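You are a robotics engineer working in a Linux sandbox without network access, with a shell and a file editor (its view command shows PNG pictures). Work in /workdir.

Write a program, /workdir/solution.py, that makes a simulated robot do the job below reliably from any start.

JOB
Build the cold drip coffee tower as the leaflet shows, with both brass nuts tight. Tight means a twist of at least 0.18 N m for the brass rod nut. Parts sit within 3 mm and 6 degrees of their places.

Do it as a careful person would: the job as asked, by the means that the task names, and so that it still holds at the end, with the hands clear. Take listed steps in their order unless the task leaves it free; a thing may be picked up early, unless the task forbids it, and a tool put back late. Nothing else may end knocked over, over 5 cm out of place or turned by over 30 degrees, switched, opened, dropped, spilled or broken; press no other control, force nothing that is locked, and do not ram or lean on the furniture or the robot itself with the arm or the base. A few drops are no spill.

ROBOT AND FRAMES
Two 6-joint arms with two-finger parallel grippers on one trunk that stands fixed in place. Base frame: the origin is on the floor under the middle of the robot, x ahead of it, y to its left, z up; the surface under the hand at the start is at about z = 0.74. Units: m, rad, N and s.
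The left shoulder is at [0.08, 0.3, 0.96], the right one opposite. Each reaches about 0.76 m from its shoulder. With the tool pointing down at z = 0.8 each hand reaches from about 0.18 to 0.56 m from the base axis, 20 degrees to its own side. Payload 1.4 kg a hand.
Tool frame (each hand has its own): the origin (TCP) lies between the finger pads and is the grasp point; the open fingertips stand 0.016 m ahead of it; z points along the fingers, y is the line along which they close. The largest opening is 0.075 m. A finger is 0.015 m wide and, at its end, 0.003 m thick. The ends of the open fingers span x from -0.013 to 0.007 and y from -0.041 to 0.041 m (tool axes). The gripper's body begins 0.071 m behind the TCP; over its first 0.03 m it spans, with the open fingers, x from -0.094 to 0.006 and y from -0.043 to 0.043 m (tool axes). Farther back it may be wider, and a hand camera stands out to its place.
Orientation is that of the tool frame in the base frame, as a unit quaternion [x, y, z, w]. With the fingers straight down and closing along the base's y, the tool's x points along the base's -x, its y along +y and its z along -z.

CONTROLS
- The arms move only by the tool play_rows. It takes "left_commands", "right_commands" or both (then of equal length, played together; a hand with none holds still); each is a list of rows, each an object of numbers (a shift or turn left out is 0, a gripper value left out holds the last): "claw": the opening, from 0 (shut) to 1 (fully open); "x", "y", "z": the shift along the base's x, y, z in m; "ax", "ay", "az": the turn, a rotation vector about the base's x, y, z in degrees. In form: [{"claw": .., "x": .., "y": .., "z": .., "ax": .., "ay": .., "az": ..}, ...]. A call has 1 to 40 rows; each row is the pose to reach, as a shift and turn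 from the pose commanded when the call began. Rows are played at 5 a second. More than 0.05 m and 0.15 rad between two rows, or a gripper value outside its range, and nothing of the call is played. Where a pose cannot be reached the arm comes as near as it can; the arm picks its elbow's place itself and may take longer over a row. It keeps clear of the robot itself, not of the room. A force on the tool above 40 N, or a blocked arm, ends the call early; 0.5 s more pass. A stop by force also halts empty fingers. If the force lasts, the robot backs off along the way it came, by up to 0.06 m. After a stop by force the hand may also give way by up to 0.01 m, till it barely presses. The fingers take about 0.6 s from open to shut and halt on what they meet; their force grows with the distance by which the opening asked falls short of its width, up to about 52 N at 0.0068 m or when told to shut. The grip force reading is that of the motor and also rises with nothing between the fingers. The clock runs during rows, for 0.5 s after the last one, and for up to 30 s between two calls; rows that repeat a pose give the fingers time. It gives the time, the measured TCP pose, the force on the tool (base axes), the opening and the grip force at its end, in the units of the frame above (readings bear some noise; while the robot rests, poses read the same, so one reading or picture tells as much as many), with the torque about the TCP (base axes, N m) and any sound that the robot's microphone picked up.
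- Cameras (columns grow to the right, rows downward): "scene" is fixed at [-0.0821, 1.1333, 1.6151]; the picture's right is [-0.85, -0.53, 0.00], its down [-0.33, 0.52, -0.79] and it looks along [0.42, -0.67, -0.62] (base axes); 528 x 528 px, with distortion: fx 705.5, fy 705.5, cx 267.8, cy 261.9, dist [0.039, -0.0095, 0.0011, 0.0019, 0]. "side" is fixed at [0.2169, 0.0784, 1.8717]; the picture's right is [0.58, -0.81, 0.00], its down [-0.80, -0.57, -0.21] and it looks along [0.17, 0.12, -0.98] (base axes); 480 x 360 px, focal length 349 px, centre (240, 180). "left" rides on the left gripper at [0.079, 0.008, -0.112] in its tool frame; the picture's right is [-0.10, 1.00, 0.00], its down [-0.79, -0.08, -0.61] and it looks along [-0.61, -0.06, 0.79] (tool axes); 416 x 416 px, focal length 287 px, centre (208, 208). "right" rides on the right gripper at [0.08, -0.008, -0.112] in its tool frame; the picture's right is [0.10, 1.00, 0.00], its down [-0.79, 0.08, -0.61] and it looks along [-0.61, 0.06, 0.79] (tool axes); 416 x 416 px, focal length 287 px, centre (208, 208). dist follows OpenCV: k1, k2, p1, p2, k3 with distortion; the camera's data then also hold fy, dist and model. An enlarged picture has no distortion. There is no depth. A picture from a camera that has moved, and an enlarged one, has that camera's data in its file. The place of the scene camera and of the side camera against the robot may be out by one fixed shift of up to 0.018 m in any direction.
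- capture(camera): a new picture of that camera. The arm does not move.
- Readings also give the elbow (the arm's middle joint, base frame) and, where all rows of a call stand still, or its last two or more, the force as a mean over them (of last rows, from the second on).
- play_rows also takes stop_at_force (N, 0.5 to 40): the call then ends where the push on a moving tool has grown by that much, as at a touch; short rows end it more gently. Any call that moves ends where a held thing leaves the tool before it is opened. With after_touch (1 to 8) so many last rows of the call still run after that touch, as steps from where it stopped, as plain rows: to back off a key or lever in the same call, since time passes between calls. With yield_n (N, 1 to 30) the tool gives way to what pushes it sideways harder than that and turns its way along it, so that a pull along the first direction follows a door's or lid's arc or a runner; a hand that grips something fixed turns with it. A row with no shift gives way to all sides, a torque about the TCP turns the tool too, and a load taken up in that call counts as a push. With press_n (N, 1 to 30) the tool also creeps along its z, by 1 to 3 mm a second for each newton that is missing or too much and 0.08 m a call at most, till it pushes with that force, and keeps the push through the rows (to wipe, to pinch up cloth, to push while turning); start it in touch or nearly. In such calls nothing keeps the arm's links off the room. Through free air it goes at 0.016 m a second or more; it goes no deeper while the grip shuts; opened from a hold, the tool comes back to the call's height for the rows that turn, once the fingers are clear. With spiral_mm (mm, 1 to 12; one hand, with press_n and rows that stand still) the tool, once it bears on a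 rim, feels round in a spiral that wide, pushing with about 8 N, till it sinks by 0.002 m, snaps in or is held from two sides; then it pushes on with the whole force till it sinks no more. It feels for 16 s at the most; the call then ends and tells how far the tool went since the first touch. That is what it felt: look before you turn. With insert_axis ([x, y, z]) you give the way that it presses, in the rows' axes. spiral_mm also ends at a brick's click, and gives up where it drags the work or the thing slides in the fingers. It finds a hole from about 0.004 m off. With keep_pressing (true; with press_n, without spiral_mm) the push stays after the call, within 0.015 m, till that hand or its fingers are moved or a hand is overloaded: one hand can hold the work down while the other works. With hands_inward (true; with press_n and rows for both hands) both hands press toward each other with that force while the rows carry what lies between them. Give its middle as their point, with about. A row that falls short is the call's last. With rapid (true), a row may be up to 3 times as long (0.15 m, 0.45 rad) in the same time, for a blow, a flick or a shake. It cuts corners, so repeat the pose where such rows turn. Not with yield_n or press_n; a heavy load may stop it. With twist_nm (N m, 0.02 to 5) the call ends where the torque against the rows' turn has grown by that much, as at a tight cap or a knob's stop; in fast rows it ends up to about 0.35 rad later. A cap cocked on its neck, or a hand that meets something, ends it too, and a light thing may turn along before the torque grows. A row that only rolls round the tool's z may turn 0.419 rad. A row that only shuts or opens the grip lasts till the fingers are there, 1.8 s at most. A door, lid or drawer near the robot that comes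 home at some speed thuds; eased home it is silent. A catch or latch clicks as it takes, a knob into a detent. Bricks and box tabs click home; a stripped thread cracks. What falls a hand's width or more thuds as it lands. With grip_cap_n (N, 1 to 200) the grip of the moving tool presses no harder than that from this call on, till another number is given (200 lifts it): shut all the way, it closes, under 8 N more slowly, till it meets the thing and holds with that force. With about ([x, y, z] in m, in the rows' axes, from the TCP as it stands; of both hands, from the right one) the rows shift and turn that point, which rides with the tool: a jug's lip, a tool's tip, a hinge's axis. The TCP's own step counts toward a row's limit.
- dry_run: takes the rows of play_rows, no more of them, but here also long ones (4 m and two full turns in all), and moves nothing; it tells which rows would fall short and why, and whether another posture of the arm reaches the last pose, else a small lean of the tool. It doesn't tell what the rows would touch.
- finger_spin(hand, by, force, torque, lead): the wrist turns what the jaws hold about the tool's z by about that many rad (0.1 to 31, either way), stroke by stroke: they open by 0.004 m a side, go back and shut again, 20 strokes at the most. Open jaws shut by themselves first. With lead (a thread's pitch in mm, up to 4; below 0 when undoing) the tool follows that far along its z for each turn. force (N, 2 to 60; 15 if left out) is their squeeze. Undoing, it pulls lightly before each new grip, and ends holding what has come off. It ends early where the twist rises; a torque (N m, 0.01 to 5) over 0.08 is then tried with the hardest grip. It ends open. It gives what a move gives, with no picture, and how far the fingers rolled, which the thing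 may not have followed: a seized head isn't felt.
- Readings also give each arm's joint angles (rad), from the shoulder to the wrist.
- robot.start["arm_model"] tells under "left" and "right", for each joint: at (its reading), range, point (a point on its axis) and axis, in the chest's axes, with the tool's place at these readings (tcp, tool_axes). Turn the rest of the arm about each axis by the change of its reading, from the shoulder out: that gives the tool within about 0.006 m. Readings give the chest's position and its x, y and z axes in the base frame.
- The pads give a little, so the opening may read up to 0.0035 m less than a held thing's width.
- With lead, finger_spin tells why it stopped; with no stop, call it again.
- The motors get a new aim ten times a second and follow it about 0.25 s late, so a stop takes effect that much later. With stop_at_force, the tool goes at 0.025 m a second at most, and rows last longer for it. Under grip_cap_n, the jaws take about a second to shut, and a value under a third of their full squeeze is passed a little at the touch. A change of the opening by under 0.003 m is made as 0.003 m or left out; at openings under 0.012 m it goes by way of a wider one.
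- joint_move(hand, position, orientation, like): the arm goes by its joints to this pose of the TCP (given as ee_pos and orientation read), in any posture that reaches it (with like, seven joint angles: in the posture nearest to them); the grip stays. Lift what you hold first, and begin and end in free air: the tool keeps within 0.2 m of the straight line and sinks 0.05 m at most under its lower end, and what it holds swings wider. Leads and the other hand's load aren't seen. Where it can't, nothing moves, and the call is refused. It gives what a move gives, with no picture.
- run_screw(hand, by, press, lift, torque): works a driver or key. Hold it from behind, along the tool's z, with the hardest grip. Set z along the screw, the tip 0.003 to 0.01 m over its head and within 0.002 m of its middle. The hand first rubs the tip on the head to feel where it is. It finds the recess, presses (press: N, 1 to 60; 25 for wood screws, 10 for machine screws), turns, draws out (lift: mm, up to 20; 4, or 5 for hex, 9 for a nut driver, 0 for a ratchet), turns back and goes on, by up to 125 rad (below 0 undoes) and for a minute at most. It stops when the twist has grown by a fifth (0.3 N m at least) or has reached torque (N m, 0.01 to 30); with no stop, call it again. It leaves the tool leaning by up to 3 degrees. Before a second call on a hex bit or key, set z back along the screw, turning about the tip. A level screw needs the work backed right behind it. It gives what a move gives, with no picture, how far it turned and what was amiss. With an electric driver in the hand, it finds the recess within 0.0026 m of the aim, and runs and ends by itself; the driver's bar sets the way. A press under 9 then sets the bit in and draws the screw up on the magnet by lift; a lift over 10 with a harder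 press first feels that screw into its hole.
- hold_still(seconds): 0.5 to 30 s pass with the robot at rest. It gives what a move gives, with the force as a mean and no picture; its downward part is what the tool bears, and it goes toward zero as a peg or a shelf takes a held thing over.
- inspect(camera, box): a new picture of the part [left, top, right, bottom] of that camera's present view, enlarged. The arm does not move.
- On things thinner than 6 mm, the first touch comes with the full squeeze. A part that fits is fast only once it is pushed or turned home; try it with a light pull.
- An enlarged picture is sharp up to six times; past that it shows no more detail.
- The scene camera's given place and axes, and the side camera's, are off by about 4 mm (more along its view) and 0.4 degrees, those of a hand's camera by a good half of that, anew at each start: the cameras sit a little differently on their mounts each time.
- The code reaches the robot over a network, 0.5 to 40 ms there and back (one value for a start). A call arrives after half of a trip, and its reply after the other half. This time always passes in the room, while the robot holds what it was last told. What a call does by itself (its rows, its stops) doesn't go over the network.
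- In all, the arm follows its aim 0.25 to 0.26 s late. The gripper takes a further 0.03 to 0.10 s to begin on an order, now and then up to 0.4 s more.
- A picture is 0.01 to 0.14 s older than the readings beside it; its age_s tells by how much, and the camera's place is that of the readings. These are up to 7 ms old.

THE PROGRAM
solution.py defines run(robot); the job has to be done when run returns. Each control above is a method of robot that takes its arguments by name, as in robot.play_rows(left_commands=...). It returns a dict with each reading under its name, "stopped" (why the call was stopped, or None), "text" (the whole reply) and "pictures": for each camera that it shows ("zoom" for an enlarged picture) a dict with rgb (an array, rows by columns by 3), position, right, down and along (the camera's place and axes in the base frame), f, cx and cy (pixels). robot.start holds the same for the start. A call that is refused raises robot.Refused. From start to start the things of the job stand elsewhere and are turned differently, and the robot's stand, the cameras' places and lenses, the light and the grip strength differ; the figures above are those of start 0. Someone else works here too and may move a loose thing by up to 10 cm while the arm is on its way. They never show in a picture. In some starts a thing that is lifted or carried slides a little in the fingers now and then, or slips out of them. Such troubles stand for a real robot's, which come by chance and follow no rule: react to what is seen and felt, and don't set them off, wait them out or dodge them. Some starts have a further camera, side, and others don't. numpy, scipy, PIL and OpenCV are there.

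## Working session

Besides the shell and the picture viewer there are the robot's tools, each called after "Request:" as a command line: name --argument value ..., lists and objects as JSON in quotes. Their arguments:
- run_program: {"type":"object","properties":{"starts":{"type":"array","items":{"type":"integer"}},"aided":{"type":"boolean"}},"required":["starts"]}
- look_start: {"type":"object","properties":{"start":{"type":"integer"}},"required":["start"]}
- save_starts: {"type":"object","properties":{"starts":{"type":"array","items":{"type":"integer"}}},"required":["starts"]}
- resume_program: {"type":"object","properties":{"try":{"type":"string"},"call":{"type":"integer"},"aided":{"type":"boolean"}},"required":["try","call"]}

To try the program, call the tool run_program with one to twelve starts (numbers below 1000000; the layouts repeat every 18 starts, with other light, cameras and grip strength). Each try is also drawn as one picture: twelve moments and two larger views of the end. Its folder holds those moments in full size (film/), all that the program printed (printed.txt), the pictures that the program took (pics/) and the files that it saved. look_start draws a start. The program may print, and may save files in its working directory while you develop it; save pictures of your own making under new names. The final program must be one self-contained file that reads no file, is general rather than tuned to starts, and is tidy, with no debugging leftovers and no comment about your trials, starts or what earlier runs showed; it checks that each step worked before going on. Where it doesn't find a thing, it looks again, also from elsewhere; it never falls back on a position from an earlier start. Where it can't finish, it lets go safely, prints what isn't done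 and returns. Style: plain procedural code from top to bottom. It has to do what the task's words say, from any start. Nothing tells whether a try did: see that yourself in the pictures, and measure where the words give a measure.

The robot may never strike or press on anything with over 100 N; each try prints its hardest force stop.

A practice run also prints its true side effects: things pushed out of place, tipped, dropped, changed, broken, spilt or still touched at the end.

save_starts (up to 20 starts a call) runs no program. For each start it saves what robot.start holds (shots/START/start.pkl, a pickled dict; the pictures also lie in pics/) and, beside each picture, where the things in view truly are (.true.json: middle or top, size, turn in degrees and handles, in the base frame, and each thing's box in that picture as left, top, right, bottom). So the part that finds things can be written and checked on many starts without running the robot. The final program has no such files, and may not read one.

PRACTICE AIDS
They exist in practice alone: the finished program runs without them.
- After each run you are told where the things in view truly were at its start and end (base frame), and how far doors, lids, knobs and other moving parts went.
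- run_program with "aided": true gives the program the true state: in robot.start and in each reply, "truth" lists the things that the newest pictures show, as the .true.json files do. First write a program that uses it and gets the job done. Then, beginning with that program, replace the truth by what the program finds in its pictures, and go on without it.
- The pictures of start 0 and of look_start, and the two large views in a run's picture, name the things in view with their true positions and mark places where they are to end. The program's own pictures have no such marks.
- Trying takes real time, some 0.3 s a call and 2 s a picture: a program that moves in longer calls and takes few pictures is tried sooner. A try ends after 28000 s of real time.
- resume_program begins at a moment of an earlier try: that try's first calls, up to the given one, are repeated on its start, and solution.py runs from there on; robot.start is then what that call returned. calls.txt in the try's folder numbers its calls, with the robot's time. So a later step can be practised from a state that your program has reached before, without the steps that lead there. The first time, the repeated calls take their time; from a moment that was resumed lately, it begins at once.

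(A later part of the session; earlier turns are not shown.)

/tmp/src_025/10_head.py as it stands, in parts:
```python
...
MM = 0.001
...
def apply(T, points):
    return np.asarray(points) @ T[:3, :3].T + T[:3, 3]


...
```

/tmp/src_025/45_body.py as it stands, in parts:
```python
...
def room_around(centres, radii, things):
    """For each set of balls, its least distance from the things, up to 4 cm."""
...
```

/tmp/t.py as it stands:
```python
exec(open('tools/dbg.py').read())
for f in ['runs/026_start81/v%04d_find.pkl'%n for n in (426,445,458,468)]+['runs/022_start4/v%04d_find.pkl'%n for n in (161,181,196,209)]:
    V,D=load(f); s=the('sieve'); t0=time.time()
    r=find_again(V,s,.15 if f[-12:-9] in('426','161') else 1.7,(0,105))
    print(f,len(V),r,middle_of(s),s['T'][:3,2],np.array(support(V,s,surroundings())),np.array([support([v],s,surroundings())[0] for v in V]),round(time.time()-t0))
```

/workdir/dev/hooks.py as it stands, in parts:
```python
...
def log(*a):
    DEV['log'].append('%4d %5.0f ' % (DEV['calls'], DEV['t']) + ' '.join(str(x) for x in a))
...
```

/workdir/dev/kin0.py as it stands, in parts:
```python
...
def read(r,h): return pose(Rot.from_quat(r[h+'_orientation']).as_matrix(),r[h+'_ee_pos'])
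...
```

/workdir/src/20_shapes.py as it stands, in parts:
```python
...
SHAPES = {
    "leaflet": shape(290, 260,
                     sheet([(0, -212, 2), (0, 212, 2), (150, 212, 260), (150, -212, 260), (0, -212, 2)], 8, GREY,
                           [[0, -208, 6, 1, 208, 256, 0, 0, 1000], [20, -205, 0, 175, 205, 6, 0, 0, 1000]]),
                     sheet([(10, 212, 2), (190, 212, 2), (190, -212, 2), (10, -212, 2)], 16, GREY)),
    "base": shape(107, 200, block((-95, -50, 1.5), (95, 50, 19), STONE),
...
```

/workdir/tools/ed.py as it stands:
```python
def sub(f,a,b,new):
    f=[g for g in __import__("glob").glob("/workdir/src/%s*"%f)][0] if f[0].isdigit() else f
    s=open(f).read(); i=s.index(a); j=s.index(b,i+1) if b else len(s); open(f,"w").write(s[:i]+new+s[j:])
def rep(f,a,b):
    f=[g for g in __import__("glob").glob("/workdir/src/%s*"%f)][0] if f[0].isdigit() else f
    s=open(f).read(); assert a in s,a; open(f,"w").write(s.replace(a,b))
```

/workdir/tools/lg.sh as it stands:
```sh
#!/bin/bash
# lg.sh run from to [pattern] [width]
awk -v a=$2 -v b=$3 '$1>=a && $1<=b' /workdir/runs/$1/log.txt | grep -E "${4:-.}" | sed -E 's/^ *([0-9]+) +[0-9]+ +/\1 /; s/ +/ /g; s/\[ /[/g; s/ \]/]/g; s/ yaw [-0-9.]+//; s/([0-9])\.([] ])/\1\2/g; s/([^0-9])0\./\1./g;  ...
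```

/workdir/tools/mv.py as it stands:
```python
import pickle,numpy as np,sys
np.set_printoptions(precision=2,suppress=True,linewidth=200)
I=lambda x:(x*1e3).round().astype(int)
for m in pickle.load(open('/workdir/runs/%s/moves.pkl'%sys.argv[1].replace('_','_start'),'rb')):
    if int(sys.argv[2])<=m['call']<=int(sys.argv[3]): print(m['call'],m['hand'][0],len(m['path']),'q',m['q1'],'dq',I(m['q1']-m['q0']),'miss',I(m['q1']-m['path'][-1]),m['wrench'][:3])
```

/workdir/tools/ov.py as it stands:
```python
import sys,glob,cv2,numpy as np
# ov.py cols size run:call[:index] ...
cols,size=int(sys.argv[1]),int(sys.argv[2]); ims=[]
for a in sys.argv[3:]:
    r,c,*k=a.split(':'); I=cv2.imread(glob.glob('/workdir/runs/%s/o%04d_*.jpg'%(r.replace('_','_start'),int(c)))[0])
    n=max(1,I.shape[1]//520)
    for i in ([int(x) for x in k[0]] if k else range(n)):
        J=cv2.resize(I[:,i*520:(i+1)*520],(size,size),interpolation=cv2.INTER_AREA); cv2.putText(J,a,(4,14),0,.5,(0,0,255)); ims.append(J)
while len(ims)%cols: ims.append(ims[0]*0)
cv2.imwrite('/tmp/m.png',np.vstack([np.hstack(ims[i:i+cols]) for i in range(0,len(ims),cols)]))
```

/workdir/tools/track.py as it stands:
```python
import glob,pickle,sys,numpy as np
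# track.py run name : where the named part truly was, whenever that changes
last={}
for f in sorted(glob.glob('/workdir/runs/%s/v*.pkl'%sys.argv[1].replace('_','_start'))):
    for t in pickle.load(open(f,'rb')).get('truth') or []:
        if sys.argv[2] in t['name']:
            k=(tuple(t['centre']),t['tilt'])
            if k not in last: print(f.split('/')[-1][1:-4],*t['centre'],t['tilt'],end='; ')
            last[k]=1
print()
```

```bash
cd /workdir && cat > /tmp/e.py <<'EOF'
exec(open('tools/ed.py').read())
rep('60','''        if score > 0.1 and len(poses) < most and all(np.linalg.norm((T - other)[:3, 3]) > 0.02 for other in poses) \\
                and room_around(apply(T, SHAPES[kind]["points"]), 0.0, obstacles) > -4 * MM:''','''        new = all(np.linalg.norm((T - other)[:3, 2:] * [0.03, 1]) > 0.02 for other in poses)
        if new and score > 0.1 and len(poses) < most and room_around(apply(T, SHAPES[kind]["points"]), 0.0, obstacles) > -4 * MM:''')
EOF
python3 /tmp/e.py; python3 /tmp/t.py | cut -c1-120; tools/lg.sh 026_start87 985 1060 . 150 | grep -v opening; python3 tools/mv.py 026_87 1000 1018 | cut -c1-220
```

```text
runs/026_start81/v0426_find.pkl 3 True [ 0.58 -0.49  0.75] [ 0.79  0.56 -0.26] [0.72 3.  ] [0.64 0.8  0.62] 1
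runs/026_start81/v0445_find.pkl 2 True [ 0.58 -0.49  0.75] [ 0.79  0.56 -0.26] [0.77 2.  ] [0.72 0.86] 6
runs/026_start81/v0458_find.pkl 8 True [ 0.58 -0.49  0.75] [ 0.79  0.56 -0.26] [0.72 5.75] [0.7  0.82 0.8  0.83 0.   0.7
runs/026_start81/v0468_find.pkl 12 True [ 0.58 -0.49  0.75] [ 0.79  0.56 -0.26] [0.72 5.75] [0.7  0.82 0.8  0.83 0.   0.
runs/022_start4/v0161_find.pkl 3 True [0.32 0.07 0.75] [-0.29 -0.92 -0.26] [0.72 3.  ] [0.61 0.75 0.79] 2
runs/022_start4/v0181_find.pkl 2 True [0.32 0.07 0.75] [-0.31 -0.91 -0.26] [0.82 2.  ] [0.71 0.94] 6
runs/022_start4/v0196_find.pkl 8 True [0.32 0.07 0.75] [-0.3  -0.92 -0.26] [0.76 5.  ] [0.75 0.92 0.65 0.7  0.66 0.   0.
runs/022_start4/v0209_find.pkl 14 True [0.32 0.07 0.75] [-0.3  -0.92 -0.26] [0.75 8.  ] [0.73 0.91 0.67 0.73 0.63 0.   0
993 stroke 72 .01 [0, 1, 5, 9] .12 .0247
998 refit nut 2 [69.8 .3 190.3] lean [0 0] moved [0 -.1 -.4 0 0 0] le 1.00/.7 [.4 -1.2 .1] sc 1.00/.7 [.2 .2 -.4]
1005 stroke 72 .02 [9, 6, 2, 9] .14 .0243
1009 STOPPED stopped in row 4 (left hand): the force on the tool passed its limit at 40 N (the readings are from after the stop); the commanded pose i
1017 stroke 69 .3 [6, 8, 23, 26, 38] .47 .0243
1022 refit nut 0 [69.3 7.4 191] lean [0 0] moved [0 0 .7 0 0 0] le .50/1.0 [.5 -3 -2] sc .10/.9 [.2 .2 -.4]
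1029 stroke 36 .18 [18, 25, 15] .21 .0239
1034 refit nut 0 [68.6 -7 189.6] lean [0 0] moved [-.3 .5 -.4 0 0 0] le .54/.7 [.7 -1.9 .3] sc .19/.9 [.5 -.1 -.4]
1039 stroke 18 .43 [51] .66 .0243
1044 refit nut 2 [70.4 -.3 190.2] lean [0 0] moved [-.2 -.8 .2 0 0 0] le .97/.7 [.1 -.4 .4] sc .97/.7 [.2 .2 -.4]
1049 stroke 18 .39 [47] .61 .0243
1054 refit nut 2 [68.8 1.5 188.6] lean [.3 -2.4] moved [-1.1 -.8 -1.4 .1 2.4 0] le .63/.7 [-.3 -2.5 .5] sc .91/.6 [.4 .2 -.4]
1054 TRUTH brass rod nut [.605, .083, .938] [.93, .946] 0 41.0
1054 seated T
1054 tighten T
1054 ==== STEP 12 ('nut', 'base', -1, 197.5, 200, 200) real 2620
1054 plan nut [721.5 133.6 740] ('left', 'tilt 52', T) 1.2s
1058 refit nut 2 [125.9 -103.3 0] lean [0 0] moved [.7 .4 0 0 0 0] le .66/1.0 [2.3 .6 .3] sc .96/1.0 [.4 -0 -.3]
1060 refit nut 1 [127.6 -99.8 0] lean [0 0] moved [-3.2 2.2 0 0 0 0] le .69/1.0 [1.2 1.6 -.7]
1000 l 1 q [-0.49  0.75  1.15  0.5  -0.55 -0.51] dq [ 0 -1 -4 -4  0 -3] miss [ 3  3 -2 -4  0  0] [6.0, -2.7, 1.0]
1002 l 4 q [-0.43  0.65  1.33  0.3  -0.28 -0.23] dq [  59  -97  185 -199  265  274] miss [  3   8 -13   6  -6  -4] [4.8, -2.8, 1.3]
1003 l 4 q [-0.36  0.62  1.4   0.23  0.02  0.01] dq [ 69 -32  66 -74 305 249] miss [  1   4  -1 -10  -2   1] [3.9, -3.1, -0.2]
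1004 l 4 q [-0.29  0.66  1.32  0.31  0.32  0.26] dq [ 68  40 -78  85 298 248] miss [ -1   7 -10   2  -2   3] [-1.0, -1.0, 0.4]
1005 l 4 q [-0.24  0.77  1.1   0.54  0.59  0.55] dq [  55  113 -215  229  265  284] miss [-4  6 -7 -1 -6 -2] [-3.4, -0.7, -0.6]
1008 l 13 q [-0.49  0.75  1.14  0.49 -0.55 -0.51] dq [ -256   -21    36   -46 -1137 -1058] miss [-1  6 -8 -7  2 -2] [-4.2, 2.8, -0.5]
1009 l 1 q [-0.48  0.75  1.14  0.49 -0.55 -0.5 ] dq [ 8 -3  3 -4 -8  6] miss [  7   3  -6 -10  -6   5] [4.8, -2.0, 1.9]
1010 l 1 q [-0.49  0.75  1.16  0.5  -0.55 -0.52] dq [ -7  -1  12   7   4 -11] miss [ 0  2  6 -3 -2 -6] [2.9, -1.2, -0.8]
1011 l 1 q [-0.49  0.74  1.16  0.51 -0.54 -0.5 ] dq [ 1 -5  2  9  9 12] miss [ 1 -3  8  6  7  6] [9.6, -6.2, 3.3]
1013 l 4 q [-0.43  0.64  1.35  0.29 -0.28 -0.23] dq [  60 -102  197 -211  262  271] miss [-1 -2  9  2 -4 -2] [2.7, -2.6, 0.6]
1014 l 4 q [-0.36  0.61  1.4   0.24  0.02  0.01] dq [ 71 -26  49 -53 298 246] miss [ 0  0  4  7 -6  1] [0.8, 0.1, 0.8]
1015 l 4 q [-0.29  0.65  1.35  0.3   0.3   0.25] dq [ 65  31 -56  60 281 233] miss [ -5  -6  17  -7 -24 -12] [-7.6, 1.1, 0.6]
1016 l 2 q [-0.27  0.68  1.27  0.38  0.42  0.36] dq [ 27  38 -75  84 117 111] miss [ -5  -8  16  -4 -33 -22] [-6.4, 0.6, 0.7]
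1017 l 2 q [-0.24  0.73  1.19  0.48  0.51  0.46] dq [ 24  43 -84  90  91 102] miss [ -2 -10  20  -6 -38 -28] [-10.9, 1.4, -0.8]
```

```bash
cd /workdir && grep -E '^ *(1008|1009|1010)\b' runs/026_start87/calls.txt | cut -c1-400; python3 tools/track.py 026_87 "cork" | cut -c1-1500; tools/lg.sh 026_start87 1060 1458 'stroke|refit|seated|start_th|TRUTH|tighten|find' 110 | tail -48
```

```text
1008 1647.0 s play_rows
1009 1648.7 s play_rows
1010 1650.1 s play_rows
0075_survey 0.77 0.404 0.744 0; 0094_mat 0.468 0.435 0.779 1; 0098_mat 0.467 0.435 0.765 1; 0108_mat 0.461 0.435 0.744 0; 0121_mat 0.605 0.009 0.784 2; 0138_mat 0.606 0.009 0.772 0; 0146_mat 0.604 0.01 0.764 0; 0199_beaker 0.605 0.01 0.764 0; 0741_nut 0.605 0.011 0.764 0; 0812_nut 0.606 0.011 0.764 0; 0956_nut 0.606 0.012 0.764 0; 1022_nut 0.604 0.014 0.768 4; 1034_nut 0.601 0.015 0.764 0; 1044_nut 0.596 0.014 0.764 0; 1054_nut 0.592 0.015 0.764 0; 1105_nut 0.592 0.014 0.764 0; 1719_beaker 0.593 0.014 0.764 0; 1729_beaker 0.593 0.013 0.764 0; 1734_beaker 0.594 0.013 0.764 0; 
1187 stroke 72 .19 [27] .2 .0243
1193 refit nut 2 [-70.3 .2 195.5] lean [0 0] moved [-.2 -.2 -.3 0 0 0] ri .96/.9 [-.8 1 .7] sc .98/1.0 [.4 .1 
1197 stroke 72 .11 [19] .08 .0251
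1203 refit nut 2 [-70.2 .1 195.3] lean [0 0] moved [-.2 -.2 -.2 0 0 0] ri .85/.9 [-.6 1 .5] sc 1.00/1.0 [.4 .1
1207 stroke 72 .11 [19] .12 .0247
1213 refit nut 2 [-70.2 .1 195] lean [0 0] moved [-.1 -.3 -.3 0 0 0] ri .94/.9 [-.4 .2 .9] sc 1.00/1.0 [.4 .2 
1217 stroke 72 .08 [16] .07 .0243
1224 stroke 72 .1 [18] .09 .0251
1230 refit nut 2 [-70.2 .2 194.5] lean [0 0] moved [-.2 -.2 -.3 0 0 0] ri .92/.9 [-.8 .5 .7] sc 1.00/1.0 [.4 .
1235 stroke 72 .08 [16] .07 .0247
1243 stroke 72 .13 [21] .13 .0243
1249 refit nut 2 [-70.3 .2 194] lean [0 0] moved [-.2 -.3 -.2 0 0 0] ri .98/.9 [-.4 .5 .6] sc 1.00/1.0 [.4 .1 
1253 stroke 72 .16 [24] .15 .0251
1259 refit nut 2 [-70.2 .2 193.8] lean [0 0] moved [-.2 -.2 -.2 0 0 0] ri .84/.9 [-1 .7 .5] sc 1.00/1.0 [.4 .1
1263 stroke 72 .08 [16] .08 .0247
1269 refit nut 2 [-70.2 .2 193.5] lean [0 0] moved [-.2 -.2 -.3 0 0 0] ri .96/.9 [-.7 .8 .4] sc 1.00/1.0 [.4 .
1273 stroke 72 .1 [18] .08 .0243
1281 stroke 72 .12 [20] .15 .0251
1287 refit nut 2 [-70.2 .2 193.1] lean [0 0] moved [-.2 -.2 -.2 0 0 0] ri .92/.9 [-.6 .9 .8] sc .96/1.0 [.4 .1
1291 stroke 72 .07 [15] .1 .0243
1298 stroke 72 .15 [23] .15 .0247
1304 refit nut 2 [-70.2 .2 192.6] lean [0 0] moved [-.3 -.2 -.1 0 0 0] ri 1.00/.9 [-.8 1.3 1] sc .98/1.0 [.4 .
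1309 stroke 72 .12 [20] .07 .0251
1315 refit nut 2 [-70.3 .3 192.3] lean [0 0] moved [-.3 -.2 -.2 0 0 0] ri .98/.9 [-1 1 .7] sc 1.00/1.0 [.4 .1 
1319 stroke 72 .16 [24] .16 .0247
1325 refit nut 2 [-70.2 .2 192.1] lean [0 0] moved [-.2 -.2 -.1 0 0 0] ri .74/.9 [-.5 1 1.1] sc 1.00/1.0 [.4 .
1330 stroke 72 .17 [25] .14 .0243
1336 refit nut 2 [-70.3 .2 191.9] lean [0 0] moved [-.2 -.3 -.1 0 0 0] ri .91/.9 [-.6 1.4 .8] sc 1.00/1.0 [.4 
1341 stroke 72 .13 [21] .14 .0251
1347 refit nut 2 [-70.2 .1 191.7] lean [0 0] moved [-.2 -.2 -.1 0 0 0] ri .89/.9 [-1 1.5 .9] sc .98/1.0 [.4 .1
1356 stroke 72 .12 [20, 17, 14, 16, 15, 18] .08 .0243
1362 refit nut 2 [-70.3 .1 191.4] lean [0 0] moved [-.2 -.3 -.1 0 0 0] ri .96/.9 [-.8 1.6 .7] sc .96/.9 [.4 .1
1368 stroke 36 .16 [24, 21, 17] .11 .0243
1374 refit nut 2 [-70.3 .2 191.2] lean [0 0] moved [-.3 -.2 -0 0 0 0] ri .94/.9 [-.5 .9 .9] sc .94/1.0 [.4 .1 
1384 stroke 72 .17 [16, 17, 14, 17, 21, 25] .14 .0243
1390 refit nut 2 [-70.2 .2 191] lean [0 0] moved [-.2 -.2 -.1 0 0 0] ri .87/.9 [-.2 .9 .8] sc .96/1.0 [.4 .1 -
1399 stroke 72 .19 [19, 19, 16, 19, 19, 27] .17 .0247
1405 refit nut 2 [-70.2 .3 190.8] lean [0 0] moved [-.3 -.2 -.1 0 0 0] ri .83/.9 [-.8 1.1 .6] sc .94/1.0 [.4 .
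1414 stroke 72 .09 [17, 17, 10, 15, 16] .08 .0243
1427 stroke 72 .11 [17, 14, 17, 19, 16, 18] .11 .0243
1433 refit nut 2 [-70.3 .3 190.2] lean [0 0] moved [-.3 -.2 -.2 0 0 0] ri .77/.6 [-.7 1.2 .7] sc 1.00/.7 [.4 .
1442 stroke 67 .26 [22, 17, 12, 21, 34] .31 .0247
1448 refit nut 2 [-70.2 .2 190.1] lean [0 0] moved [-.2 -.2 -0 0 0 0] ri .73/.6 [-.7 1.1 .7] sc 1.00/.7 [.4 .1
1453 stroke 18 .36 [44] .4 .0247
1458 refit nut 1 [-71.3 1.2 189.6] lean [.5 -.8] moved [-1.6 -1.3 -.4 -.4 .9 -0] ri .56/.7 [-1.6 .4 1.5] sc 1.
1458 TRUTH brass rod nut [.58, -.055, .938] [.93, .946] 0 -14.0
1458 seated T
1458 tighten T
```

```bash
cd /workdir && python3 tools/ov.py 3 400 026_87:998:0 026_87:1022:0 026_87:1034:0 026_87:998:1 026_87:1022:1 026_87:1034:1; python3 tools/mv.py 026_87 1018 1050 | cut -c1-200; grep strokes runs/026_start87/log.txt
```

```text
1020 l 12 q [-0.5   0.73  1.16  0.53 -0.53 -0.5 ] dq [ -256     3   -25    58 -1045  -963] miss [-10 -15  11  33  15   9] [-8.1, 4.4, 0.9]
1023 l 2 q [-0.48  0.75  1.13  0.5  -0.48 -0.44] dq [ 21  19 -28 -38  56  61] miss [-10   6 -20  30  15   5] [5.9, -5.8, 7.3]
1024 l 1 q [-0.45  0.74  1.15  0.46 -0.49 -0.46] dq [ 24  -7  16 -35 -13 -16] miss [ 14  -1  -4  -5   2 -11] [7.1, -3.5, 2.5]
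1025 l 1 q [-0.46  0.75  1.16  0.46 -0.51 -0.45] dq [ -4   9  13   1 -21   8] miss [  9   8   9  -5 -19  -3] [-2.5, 2.0, -0.3]
1027 l 4 q [-0.41  0.67  1.32  0.28 -0.23 -0.19] dq [  60  -83  161 -178  278  258] miss [ -1  12   2 -16 -16 -16] [9.8, -6.0, 1.3]
1028 l 2 q [-0.37  0.65  1.36  0.23 -0.04 -0.04] dq [ 40 -19  38 -42 186 148] miss [ -4  10   8 -23 -12 -15] [5.1, -4.4, -0.3]
1029 l 2 q [-0.34  0.65  1.36  0.23  0.08  0.05] dq [ 27   1   0   0 124  96] miss [ -5   9  11 -27  -5 -10] [-4.0, -0.8, -1.1]
1032 l 7 q [-0.47  0.74  1.16  0.47 -0.49 -0.44] dq [-130   92 -204  234 -571 -493] miss [-2 -3  4 -2  4  3] [-0.9, 1.1, 1.3]
1035 l 1 q [-0.47  0.71  1.22  0.44 -0.5  -0.46] dq [ -1 -27  60 -21 -16 -21] miss [ 4 -1  9 -1 -2 -6] [1.6, 0.6, -0.6]
1036 l 1 q [-0.48  0.71  1.21  0.44 -0.5  -0.45] dq [-8  0 -6  0  5 14] miss [-4 -1  3  0  3  8] [-2.5, 1.9, 0.5]
1037 l 1 q [-0.47  0.72  1.2   0.44 -0.5  -0.46] dq [ 10   2 -11  -1  -1 -12] miss [ 5  1 -8 -1  2 -4] [0.2, -0.5, 0.9]
1039 l 4 q [-0.42  0.63  1.37  0.25 -0.25 -0.23] dq [  52  -81  166 -195  253  230] miss [ -5   7  -8 -17 -28 -44] [5.5, -6.2, 1.1]
1042 l 4 q [-0.48  0.71  1.23  0.43 -0.5  -0.45] dq [ -57   71 -139  184 -241 -225] miss [ -1  -8  19 -12   7   2] [-6.7, 3.9, -1.8]
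1045 l 1 q [-0.46  0.69  1.26  0.38 -0.44 -0.38] dq [ 13 -16  37 -50  54  72] miss [ 2  1  7 -5 -6  2] [5.0, -3.4, 1.2]
1046 l 1 q [-0.47  0.69  1.24  0.4  -0.43 -0.39] dq [ -8   0 -20  20   9  -8] miss [ -6   1 -13  15   3  -6] [7.0, -3.4, 2.1]
1047 l 1 q [-0.47  0.69  1.26  0.4  -0.45 -0.38] dq [  1  -5  16  -7 -16   8] miss [ -5  -4   3   9 -13   2] [6.5, -4.4, 2.2]
1049 l 4 q [-0.4   0.62  1.39  0.24 -0.18 -0.16] dq [  65  -65  131 -153  271  220] miss [ -5  -1   5  -4 -32 -37] [4.6, -4.0, 0.6]
 778  1211 strokes ('left', 'tilt 52', 72)
1111  1783 strokes ('right', 'tilt 52', 72)
```

View /tmp/m.png

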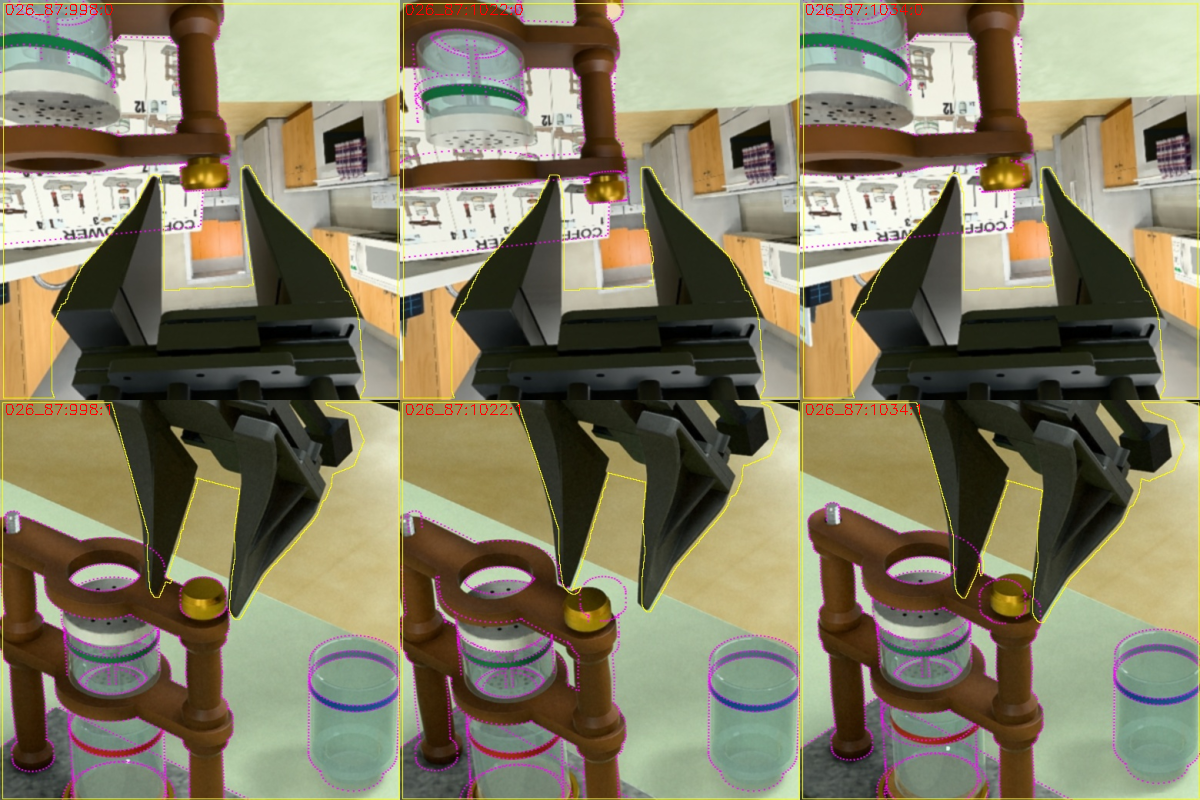

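```bash
cd /workdir && cat > tools/nuts.py <<'EOF'
import sys,re,glob,numpy as np
for d in sorted(sum((glob.glob('/workdir/runs/%s_start*'%a) for a in sys.argv[1:]),[])):
    out=[]
    for blk in open(d+'/log.txt').read().split(' strokes ')[1:]:
        S=re.findall(r'stroke (\d+) ([\d.]+) \[(.*?)\] ([-\d.]+)',blk.split('tighten')[0])
        tw=[[int(x) for x in s[2].split(',') if x] for s in S]; f=sum(tw,[])
        if f: out.append('%s n%d base %d±%d rd %.2f end %s %s'%(re.sub(r"[(',)]|tilt ",'',blk.split('\n')[0]),len(S),np.median(f[:24]),np.std(f[:14]),np.median([float(s[3]) for s in S[:14]]),[max(t,default=0) for t in tw[-3:]],S[-1][3]))
    print(d[-11:].replace('start',''),' | '.join(out))
EOF
python3 tools/nuts.py 025 026
```

```text
025_61 left 25 120 n19 base 7±1 rd 0.09 end [13, 33, 41] 0.49 | left 39 96 n25 base 7±3 rd 0.11 end [30, 44, 43] 0.49
025_64 left 18 120 n19 base 8±1 rd 0.11 end [10, 43, 41] 0.47 | right 32 96 n25 base 5±1 rd 0.07 end [39, 28, 28] 0.3
025_65 right 32 96 n24 base 6±1 rd 0.10 end [10, 33, 40] 0.49 | right 18 120 n19 base 4±2 rd 0.08 end [7, 36, 41] 0.51
025_66 
025_67 left 39 96 n25 base 8±2 rd 0.10 end [26, 37, 39] 0.46 | right 39 96 n24 base 7±2 rd 0.08 end [7, 36, 41] 0.52
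025_68 left 32 96 n24 base 6±1 rd 0.08 end [8, 34, 40] 0.49 | right 25 120 n19 base 5±2 rd 0.11 end [9, 31, 33] 0.43
025_69 left 52 72 n31 base 9±3 rd 0.08 end [10, 13, 34] 0.41
025_70 right 32 96 n26 base 6±2 rd 0.09 end [21, 31, 35] 0.46 | right 25 120 n19 base 7±2 rd 0.09 end [10, 35, 42] 0.5
026_73 right 39 96 n24 base 6±2 rd 0.07 end [11, 36, 41] 0.51 | right 25 96 n24 base 5±2 rd 0.07 end [12, 32, 36] 0.46
026_76 left 25 120 n19 base 6±1 rd 0.08 end [7, 35, 48] 0.6 | right 32 96 n24 base 8±1 rd 0.10 end [10, 37, 43] 0.52
026_77 left 11 120 n19 base 2±2 rd 0.07 end [5, 29, 43] 0.57 | left 11 120 n20 base 1±1 rd 0.05 end [28, 43, 38] 0.46
026_80 left 25 120 n19 base 4±1 rd 0.08 end [6, 39, 34] 0.44 | right 32 96 n24 base 5±1 rd 0.07 end [9, 34, 44] 0.59
026_81 
026_84 left 32 96 n26 base 10±2 rd 0.11 end [26, 51, 44] 0.48 | right 25 120 n19 base 4±2 rd 0.06 end [8, 34, 47] 0.58
026_87 left 52 72 n33 base 7±1 rd 0.09 end [25, 51, 47] 0.61 | right 52 72 n32 base 19±2 rd 0.10 end [19, 34, 44] 0.4
026_89 right 25 96 n24 base 6±2 rd 0.09 end [12, 33, 44] 0.53 | right 18 120 n19 base 5±1 rd 0.08 end [5, 32, 45] 0.53
```

```bash
cd /workdir && for s in 84 87 80 89 76 73 77; do awk '/STEP 14/,/STEP 15/' runs/026_start$s/log.txt | grep -E 'lower|TRUTH' | cut -c12-100 | tr '\n' ' '; echo; done; grep push runs/026_start87/log.txt | cut -c12-140;  grep push runs/026_start77/log.txt | cut -c12-140; tools/lg.sh 026_start73 490 594 'dip|lower|poise|refit' 130 | head -24
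```

```text
 lower True 13 [ 3.8  3.7  1.5  0.7 -0.9  0.1] F [2.4, 0.9, 0.2]  TRUTH blue drip valve [0.451, -0.038, 0.97] [0.918, 1.022] 0 110.0 
 lower True 14 [ 7.5  4.1  0.3  1.1 -1.1 -0.2] F [4.2, 3.7, 0.4]  TRUTH blue drip valve [0.595, 0.014, 0.971] [0.918, 1.024] 3 99.0 
 lower True 10 [ 6.4  5.5  0.8  1.3 -1.   0.3] F [1.2, 2.3, -1.2]  TRUTH blue drip valve [0.452, 0.059, 0.97] [0.918, 1.022] 0 -150.0 
 lower True 15 [ 2.8  1.8  0.4  0.4 -0.7  0. ] F [1.9, 0.9, -1.0]  TRUTH blue drip valve [0.453, -0.14, 0.97] [0.918, 1.023] 2 -54.0 
 lower True 10 [ 8.7  5.3  1.6  1.6 -1.5 -0.2] F [2.6, 3.9, -0.1]  TRUTH blue drip valve [0.458, 0.06, 0.97] [0.918, 1.022] 0 -60.0 
 lower True 13 [ 9.7  2.7  1.4  0.8 -1.7 -0.1] F [5.6, 1.3, 1.7]  TRUTH blue drip valve [0.502, -0.14, 0.97] [0.918, 1.022] 0 -172.0 
 lower True 8 [ 3.2  0.   0.8 -0.2 -0.7  0.1] F [-0.5, -0.8, -0.4]  TRUTH blue drip valve [0.405, 0.209, 0.97] [0.918, 1.022] 0 15.0 
  push [-0.1  0.5 -1.7] dq [ 1  3 -2  3  0 -2] lag [  5  27   3 -12   8  14] [-4.9, -2.7, 0.7]
  push [ 0.1  1.  -6.7] dq [ 2 11 -1  3  0 -2] lag [  4  28   2 -13   8  14] [-4.5, -2.0, 1.6]
  push [-0.3  2.4 -8.9] dq [ 4 15 -2  3  1 -3] lag [ -6  41  24 -10   0   4] [-2.6, -0.2, 4.6]
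  push [ 1.2  2.9 -9.2] dq [  1  16  14 -32  -8  -3] lag [-6 54 39 19  9  7] [-2.8, 0.7, 7.9]
  push [  2.2   2.3 -10.3] dq [ -3  17  24 -50 -18  -6] lag [-3 67 40 73 28 13] [-3.6, -0.8, 8.2]
  push [  2.7   1.8 -11.2] dq [ -3  18  24 -50 -15  -6] lag [  0  79  46 120  44  19] [-4.5, -0.4, 9.6]
  push [  3.7   1.5 -12. ] dq [ -4  21  22 -53 -13  -6] lag [  4  89  54 165  57  25] [-6.0, -2.3, 9.8]
  push [  4.    0.7 -13.5] dq [ -5  23  22 -50 -11  -4] lag [  9  97  64 200  69  29] [-6.5, -4.0, 11.4]
  push [  4.4   1.2 -14.6] dq [ -1  26  24 -55   1   3] lag [ 11 104  77 230  69  26] [-3.6, -1.5, 14.0]
  push [  4.2   2.  -15.4] dq [  1  25  35 -75   6   3] lag [ 10 112  80 274  64  23] [0.5, 0.5, 14.8]
  push [  4.5   1.  -16. ] dq [  0  25  36 -72   6   1] lag [ 11 121  85 317  59  22] [-0.1, -0.3, 14.7]
  push [  3.7   0.3 -19.1] dq [ -1  25  41 -72   6   1] lag [ 12 130  86 359  54  21] [-0.2, -0.5, 16.0]
  push [  3.3  -0.7 -29. ] dq [ -1  36  46 -66   8   0] lag [ 14 131  98 375  47  20] [1.1, 1.2, 17.1]
  push [  6.4   2.4 -20.2] dq [ -2  36  43 -99   1   7] lag [  1 -30   3  33   7  -8] [4.2, 3.7, 0.4]
  push [ 1.7 -0.4 -9.5] dq [ 0 27  3 -2  0  0] lag [-12  10   3  10 -15 -13] [-1.7, 0.4, -1.1]
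  push [  1.1  -0.8 -12.7] dq [-2 32  7 -1  0 -1] lag [ 0 14 19 -5 -1  3] [0.3, 0.1, 2.5]
  push [  0.3  -0.  -20.4] dq [  0  34  31 -18   0  -1] lag [ -1  11  27 -22  -3   5] [0.7, 0.3, 4.1]
  push [  2.1  -0.4 -21.6] dq [  0  19  62 -62   1   1] lag [ -2  25  53 -42  -4   5] [-2.6, 0.1, 13.2]
  push [  2.   -0.6 -22.2] dq [  1  16  68 -68   3   1] lag [ -4  36  59 -14  -8   5] [-2.3, 0.6, 13.2]
  push [  2.3  -0.9 -22.3] dq [  1  15  71 -74   3   1] lag [ -5  48  65  24 -12   5] [-4.0, 0.5, 17.6]
  push [  1.8  -2.  -23.7] dq [ -3  17  73 -74   2  -2] lag [ -3  58  69  67 -14   8] [-4.2, 0.9, 16.2]
  push [  3.    0.2 -20.8] dq [  3  15  67 -73   1   2] lag [ -6 -20   6  -1   1  -3] [-0.5, -0.8, -0.4]
491 refit spreader 1 [-.4 3.1 178.3] lean [-.7 -1.6] moved [-.6 .4 .3 -.2 .2 0] le .91/.6 [.4 -.8 .3] sc .98/.5 [-.1 0 -.1]
495 poise T 4 [-.2 -0 0 .2 -0 -.1] h 4.1 el 1.77
497 refit spreader 1 [-1.2 2.3 162.2] lean [-.2 -.8] moved [-1.1 .8 .1 -1.1 1.6 -0] le .94/.6 [.5 -.8 .4] sc .92/.5 [-.1 -0 -.1]
498 poise T 1 [-.4 -0 0 -.3 -.2 -.2] h 5.5 el 1.82
500 refit spreader 1 [-2 1.3 163.7] lean [-1.4 .9] moved [-.1 -.2 .2 .3 .4 -0] le .84/.6 [.5 -.6 .5] sc .92/.6 [-.1 -0 -.1]
503 dip F 3 4.2 dq [-1 17 -1 0 -4 0] lag [-9 44 4 7 -13 -9]
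503 lower F 3 [-.6 .2 4.2 .1 .5 -0] F [-6.2, -2.6, 3.9]
507 refit spreader 1 [-5.3 4.2 172.1] lean [-.5 .1] moved [.3 -.1 -.1 .4 -.3 -0] le .89/.6 [.4 -.7 .4] sc .98/.4 [-.1 -0 -0]
510 refit spreader 1 [-5.7 3.7 171.9] lean [-.3 .1] moved [.4 -.3 -.2 -.2 -0 -0] le .95/.7 [.7 1.4 -.6] sc 1.00/.3 [-0 -0 0]
513 refit spreader 1 [-4.3 4.5 172.7] lean [-.7 -.4] moved [-.9 1.4 .9 .3 .6 -0] le .92/.1 [.1 .8 -1.2] sc .98/.6 [-0 -0 0]
516 refit spreader 1 [-5 4.2 172.3] lean [-.1 .2] moved [.3 -.7 -.4 -.6 -.7 -0] le .93/.6 [.5 -1 1] sc .96/.6 [-.2 -0 -.1]
520 poise T 4 [-.2 .1 0 .2 -.2 -.1] h 5.4 el 1.82
522 refit spreader 1 [-2.3 .9 162.7] lean [-1.3 .5] moved [-.1 -.4 -.8 -.4 .5 0] le .96/.6 [.5 -1 .9] sc .93/.6 [-.1 -0 -.1]
525 dip F 3 3.4 dq [-1 16 0 -1 -2 0] lag [-5 41 2 6 10 5]
525 lower F 3 [-.3 -.4 3.4 -.2 .6 -.1] F [-6.0, -2.6, 3.3]
529 refit spreader 1 [-4.1 4.8 173.3] lean [-1 -.2] moved [.5 -.4 .7 .5 -.4 0] le .95/.7 [.5 -1.2 .8] sc .92/.5 [-.1 -0 -.1]
532 refit spreader 1 [-3.8 4.7 173.3] lean [-1.4 -.4] moved [0 .2 -0 .3 .2 -0] le .90/.4 [.2 .9 -.4] sc .93/.5 [-0 -0 0]
535 refit spreader 1 [-3.3 5.1 173.8] lean [-1.4 -.6] moved [-.4 .5 .5 0 .3 -0] le .90/.3 [-.3 .2 -1] sc .93/.6 [-0 -0 0]
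538 refit spreader 1 [-3.8 4.8 173.5] lean [-1.4 -.2] moved [.2 -.5 -.3 0 -.4 0] le .94/.6 [.2 -.1 .2] sc .92/.4 [-.1 -.1 -0]
545 poise T 7 [-0 -0 0 -.1 -.4 -.1] h 10.6 el 1.81
547 refit spreader 1 [-1.6 -.2 168.2] lean [-.4 1.6] moved [.1 -1.1 -.4 -1.1 .1 0] le .95/.6 [.1 .2 .5] sc .79/.4 [-.1 -.1 -0]
549 poise T 2 [-.3 -.1 0 -0 .2 -0] h 6.9 el 1.81
551 refit spreader 1 [.5 1.1 164.4] lean [-1.4 .6] moved [-.5 1.3 -.5 -.2 .2 0] le .98/.6 [.2 .2 .5] sc .92/.4 [-.1 -.1 -0]
554 poise T 3 [-.1 .6 0 -.6 .1 -.1] h 6.3 el 1.81
```

```bash
cd /workdir && for s in 84 80 89 76 73; do echo $s; grep push runs/026_start$s/log.txt | cut -c19-140 | tr -s ' ' ; done
```

```text
84
[ 0.9 -0.3 -3.4] dq [-2 8 -2 2 0 -2] lag [ 0 21 4 3 4 -12] [-3.0, -2.2, -0.8]
[ 0.4 0.5 -4.1] dq [ 0 10 -1 2 -1 0] lag [ -1 26 3 3 5 -14] [-2.5, -1.7, 0.7]
[ 0.6 0.3 -4.2] dq [ 0 10 -1 2 -1 0] lag [ -1 31 3 3 5 -14] [-2.8, -1.2, 1.6]
[ 2.3 0.7 -13.2] dq [-2 31 -2 1 -3 0] lag [ 1 15 4 4 6 -14] [-3.6, -3.0, -1.9]
[ 3. 1.4 -18.2] dq [ -3 31 19 -23 -6 -2] lag [ -3 19 45 -22 -14 -1] [2.6, 2.1, 9.4]
[ 3.3 2.1 -19.1] dq [ -2 16 54 -65 -6 0] lag [ -5 34 61 -24 -19 -1] [-0.5, 1.6, 10.9]
[ 3.9 2. -19.4] dq [ -4 14 59 -72 -11 -2] lag [ -5 46 66 10 -20 0] [-0.1, 2.2, 14.6]
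[ 3.8 2. -19.8] dq [ -3 13 62 -75 -9 -4] lag [ -5 59 67 51 -23 3] [0.3, 0.6, 14.2]
[ 3.3 2.1 -20.2] dq [ -3 14 62 -74 -9 -2] lag [ -6 71 71 90 -26 4] [0.1, 1.4, 17.0]
[ 2.9 2.2 -20.7] dq [ -2 14 62 -72 -9 -4] lag [ -8 83 77 125 -29 8] [-1.5, -1.0, 15.6]
[ 2.1 2. -21.5] dq [ -1 14 63 -69 -9 -5] lag [-10 95 84 153 -32 12] [-1.2, 0.2, 17.5]
[ 0.5 1.5 -24.3] dq [ 0 15 68 -66 -9 -5] lag [-13 106 89 174 -35 16] [-1.8, -0.4, 20.1]
[ 3.3 2.8 -18.4] dq [ -2 9 64 -79 -11 0] lag [ 2 -23 4 13 1 -5] [2.4, 0.9, 0.2]
80
[ 1.1 0.6 -8.6] dq [-1 17 -1 1 0 0] lag [-3 19 7 5 9 -7] [-2.0, -1.4, 1.2]
[ 1.1 0.8 -9.1] dq [ 0 18 -1 1 0 1] lag [-4 35 22 3 -9 3] [-3.1, -1.7, 3.3]
[ 1.1 1. -9.4] dq [ 0 19 -2 2 1 1] lag [ -6 44 42 10 -14 5] [-1.6, -1.5, 7.1]
[ 1. 1. -22.8] dq [ 0 36 14 -10 -1 0] lag [ -8 37 45 27 -18 6] [1.2, 1.3, 7.6]
[ 6.8 7.1 -23.4] dq [ 1 21 94 -156 -1 0] lag [-11 48 55 58 -21 8] [1.1, 2.1, 10.4]
[ 7.3 6.2 -24.1] dq [ -4 22 92 -152 -10 0] lag [-10 58 32 165 -16 10] [-3.4, -3.1, 6.7]
[ 3.8 2. -25.6] dq [ -6 23 69 -91 -13 -3] lag [ -6 67 36 206 -8 15] [-4.2, -3.5, 5.7]
[ 3.8 1.5 -26.2] dq [ -7 23 69 -90 -14 -1] lag [ -2 76 47 235 2 17] [-1.7, -2.5, 8.0]
[ 3.9 0.8 -26.6] dq [ -8 24 69 -86 -14 -3] lag [ 4 85 57 263 13 22] [-3.1, -2.2, 9.7]
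[ 5.3 3.1 -22.8] dq [ -7 21 71 -105 -15 2] lag [ -1 -24 -3 19 1 -4] [1.2, 2.3, -1.2]
89
[ 0.5 0.5 -4.2] dq [ 1 11 -1 1 0 0] lag [ 4 20 2 2 9 14] [-3.7, -1.2, -0.8]
[ 0.7 0.8 -6.9] dq [ 1 17 0 2 0 0] lag [ 4 20 2 1 9 14] [-3.8, -2.2, -0.3]
[ 1. 1. -8.1] dq [ 1 20 0 1 0 1] lag [ 0 32 4 4 6 0] [-5.3, -2.3, 0.9]
[ 0.9 1.4 -8.3] dq [ 3 21 -1 1 0 1] lag [-1 42 22 9 9 0] [-4.8, -2.8, 4.5]
[ 1.2 0.6 -8.5] dq [ 0 21 0 1 0 1] lag [ 0 51 36 14 12 0] [-2.8, -1.6, 7.4]
[ 2.2 1.5 -10.8] dq [ 2 27 0 -3 1 1] lag [ 0 53 50 23 14 0] [-0.4, -1.3, 10.8]
[ 1.4 0.8 -20.1] dq [ 0 37 18 -12 -2 1] lag [ 1 46 60 13 18 -1] [0.1, 0.4, 11.6]
[ 18.7 8.5 -20.4] dq [ 3 27 79 -164 1 2] lag [ 0 46 71 75 19 -2] [1.1, 0.9, 12.8]
[ 17.5 7.3 -21.5] dq [ 1 27 79 -156 1 1] lag [ 0 46 50 173 21 -2] [-1.8, -0.1, 6.3]
[ 9.8 3. -21.6] dq [ -1 28 57 -92 1 1] lag [ 3 45 58 202 22 -2] [-0.5, -1.4, 8.4]
[ 5.3 1.6 -21.8] dq [ 0 26 51 -64 1 -1] lag [ 5 46 69 204 24 0] [2.1, 0.1, 11.4]
[ 1.8 0.1 -22.4] dq [ -1 21 54 -50 1 1] lag [ 7 52 80 194 26 0] [4.7, 1.3, 13.7]
[ 0.5 0.6 -22.7] dq [ 2 14 65 -59 1 1] lag [ 7 65 86 197 28 0] [1.7, 0.1, 14.6]
[ 0.1 0.5 -23.6] dq [ 2 14 68 -59 1 1] lag [ 7 78 96 211 30 0] [2.7, 1.2, 16.7]
[ 3.2 1.9 -19.7] dq [ 2 11 64 -72 1 2] lag [ 0 -23 4 13 0 -1] [1.9, 0.9, -1.0]
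76
[ 0.2 1.2 -5.9] dq [ 1 12 0 0 0 0] lag [ 4 20 5 6 -10 -8] [-2.6, -2.3, -0.4]
[ 0.9 1.3 -9.4] dq [ 1 19 0 -1 1 1] lag [ 0 34 6 14 -3 -3] [-3.2, -3.7, 2.4]
[ 1.5 1.5 -10. ] dq [ 0 19 4 -9 -1 -1] lag [ 1 42 35 10 -3 -3] [0.2, 0.1, 9.4]
[ 3.1 3.1 -11.4] dq [ 0 19 18 -36 -1 -1] lag [ 2 51 41 43 -3 -3] [-1.6, -0.2, 10.0]
[ 3.4 4.4 -11.9] dq [ 2 20 24 -48 -2 -3] lag [ 2 59 50 78 -2 -1] [0.5, 0.5, 10.7]
[ 2.8 3.9 -21.7] dq [ 2 30 36 -53 -2 -1] lag [ 2 56 45 119 -2 -1] [-0.9, -1.2, 7.0]
[ 3.7 5.4 -22.5] dq [ 3 19 76 -112 -2 -1] lag [ 0 68 62 127 0 0] [0.4, -0.3, 13.0]
[ 3.5 4. -24.2] dq [ 1 19 77 -106 -4 -1] lag [ 2 79 58 185 2 0] [-2.6, -2.2, 10.7]
[ 3.1 3.8 -24.8] dq [ 1 19 78 -104 -5 -3] lag [ 3 91 62 231 6 3] [-2.4, -1.7, 11.9]
[ 6.3 3.5 -19.6] dq [ -4 15 76 -117 -3 2] lag [ 4 -23 2 13 -2 -5] [2.6, 3.9, -0.1]
73
[ 0.9 0.3 -6.5] dq [ 0 14 -1 1 0 0] lag [ 2 22 6 6 -12 7] [-0.6, 0.1, 1.7]
[ 1.1 0.3 -7.3] dq [ 0 16 -1 1 0 0] lag [ 2 25 6 6 -12 7] [-2.4, -1.7, 1.4]
[ 1.3 0.9 -10.1] dq [ 1 22 0 2 0 0] lag [ 1 24 6 5 -13 7] [-0.6, 0.0, 2.0]
[ 0.8 -0.7 -18.8] dq [ -2 24 26 -18 -3 -1] lag [ 3 26 15 -4 8 1] [1.5, 0.9, 2.9]
[ 7.3 2.7 -21.7] dq [ 0 17 71 -98 -1 1] lag [ 4 33 38 11 12 1] [3.0, 1.5, 10.4]
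[ 7.5 2.9 -22.2] dq [ 1 18 72 -100 0 1] lag [ 5 39 50 48 15 0] [4.1, 0.1, 12.3]
[ 7.1 3. -22.4] dq [ 2 18 72 -99 1 1] lag [ 5 45 53 89 18 -1] [2.4, -0.1, 10.8]
[ 6.8 3.1 -22.8] dq [ 2 18 72 -97 0 -1] lag [ 4 50 56 129 20 1] [2.1, 0.0, 10.7]
[ 5.8 3. -23.8] dq [ 3 19 72 -93 0 -2] lag [ 2 55 60 161 23 2] [2.8, 1.9, 12.5]
[ 5.3 2.6 -24.3] dq [ 2 19 72 -90 0 -2] lag [ 2 59 71 183 26 4] [4.2, 1.7, 13.1]
[ 4.6 1.8 -24.8] dq [ 1 12 84 -99 0 -2] lag [ 2 70 69 214 29 6] [0.8, 0.3, 13.5]
[ 4.1 2.4 -25.3] dq [ 3 13 85 -98 1 -2] lag [ 1 81 74 252 31 9] [1.1, -1.0, 13.7]
[ 7.6 1.4 -21.3] dq [ -2 10 84 -112 1 1] lag [ 5 -23 1 15 -1 -4] [5.6, 1.3, 1.7]
```

```bash
cd /workdir && cat dev/x_topple.py; grep -h -B1 'left the tool' runs/0*/log.txt | grep 'left the tool' | cut -c1-60; for d in runs/0[12]*/; do if grep -q 'left the tool' $d/log.txt 2>/dev/null; then echo -n "$d "; awk '/ plan /{k=$4} /left the tool/{printf "%s ", k}' $d/log.txt; echo; fi; done
```

```text
def truth_of(part):
    c = middle_of(part)
    for t in sorted(DEV['truth'], key=lambda t: np.linalg.norm(t['centre'] - c))[:1]: log(' TRUTH', t['name'], t['centre'], t['foot_top_z'], t['tilt'], t['yaw'])
@hook('clear_the_site')
def _(g, robot):
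    y = the('mat')['T'][1, 3]
    todo = ['flip nut', 'drop sieve'] if abs(y - .509) < .025 else ['flip lid', 'flip spreader'] if abs(y - .28) < .025 else []
    if not todo: return g(robot)
    for task in todo:
        what, kind = task.split(); part = the(kind); DEV['limit'] = DEV['calls'] + 300
        log('==== STEP', 0, (kind,), what)
        hand = 'left' if part['T'][1, 3] > 0 else 'right'
        place = table_place(free_spots(part, [hand])[0])
        if what == 'drop':
            hand, grasp, _ = plan_move(part, place); park(robot, OTHER[hand])
            if pick(robot, hand, part, grasp):
                glide(robot, hand, shifted(tool_now(hand), UP * 0.02) @ pose(turn([0.9, 0, 0]), 0)); set_opening(robot, hand, 0.075); set_opening(robot, hand, 0.075)
                ARMS[hand]['held'] = None; part.update(lost=True, fallen=True)
        if what == 'flip':
            real = SHAPES[kind]; h = real['height']; m = np.array([1, 1, -1]); so = real['solids'].copy(); so[:, [2, 5]] = h - so[:, [5, 2]]
            SHAPES[kind] = dict(real, points=real['points'] * m + UP * h, face_a=real['face_a'] * m, face_b=real['face_b'] * m, solids=so)
            part['T'] = part['T'] @ pose(turn([0, np.pi, 0]), UP * h)
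            log('RESULT pretend', bring(robot, part, place)); truth_of(part); SHAPES[kind] = real; part.update(lost=True, fallen=True); DEV['limit'] = DEV['calls'] + 300
        log('RESULT', kind, bring(robot, part, place)); truth_of(part); checkpoint()
    raise SystemExit
 853  1280 STOPPED stopped in row 14 (left hand): the held t
1027  1465 STOPPED stopped in row 6 (left hand): the held th
 883  1491 STOPPED stopped in row 4 (right hand): the held t
 910  1535 STOPPED stopped in row 4 (right hand): the held t
 921  1554 STOPPED stopped in row 4 (right hand): the held t
1138  1982 STOPPED stopped in row 4 (right hand): the held t
1146  1998 STOPPED stopped in row 6 (right hand): the held t
1157  2016 STOPPED stopped in row 6 (right hand): the held t
1167  2033 STOPPED stopped in row 4 (right hand): the held t
1178  2051 STOPPED stopped in row 5 (right hand): the held t
1184  2063 STOPPED stopped in row 5 (right hand): the held t
1198  2083 STOPPED stopped in row 6 (right hand): the held t
1208  2101 STOPPED stopped in row 5 (right hand): the held t
1218  2119 STOPPED stopped in row 6 (right hand): the held t
1225  2132 STOPPED stopped in row 3 (right hand): the held t
1240  2153 STOPPED stopped in row 4 (right hand): the held t
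1258  2182 STOPPED stopped in row 4 (right hand): the held t
1265  2195 STOPPED stopped in row 7 (right hand): the held t
 864  1487 STOPPED stopped in row 6 (right hand): the held t
 878  1510 STOPPED stopped in row 5 (right hand): the held t
 890  1532 STOPPED stopped in row 5 (right hand): the held t
 936  1608 STOPPED stopped in row 5 (right hand): the held t
 875  1492 STOPPED stopped in row 5 (right hand): the held t
 121   270 STOPPED stopped in row 8 (right hand): the held t
 138   301 STOPPED stopped in row 6 (right hand): the held t
 213   457 STOPPED stopped in row 8 (left hand): the held th
 337   648 STOPPED stopped in row 8 (right hand): the held t
 285   506 STOPPED stopped in row 5 (left hand): the held th
 177   303 STOPPED stopped in row 7 (left hand): the held th
 990  1602 STOPPED stopped in row 6 (right hand): the held t
 603   925 STOPPED stopped in row 8 (left hand): the held th
1006  1744 STOPPED stopped in row 4 (left hand): the held th
1013  1754 STOPPED stopped in row 4 (left hand): the held th
 304   573 STOPPED stopped in row 7 (right hand): the held t
 421   765 STOPPED stopped in row 5 (right hand): the held t
runs/015_start3/ nut 
runs/016_start8/ nut 
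runs/020_start1/ nut nut nut nut nut nut nut nut nut nut nut nut nut nut nut nut 
runs/020_start11/ nut nut nut nut 
runs/020_start17/ nut 
runs/022_start8/ beaker beaker beaker long 
runs/024_start37/ yoke 
runs/024_start39/ beaker nut 
runs/024_start40/ nut 
runs/024_start41/ nut nut 
runs/026_start81/ yoke sieve 
```

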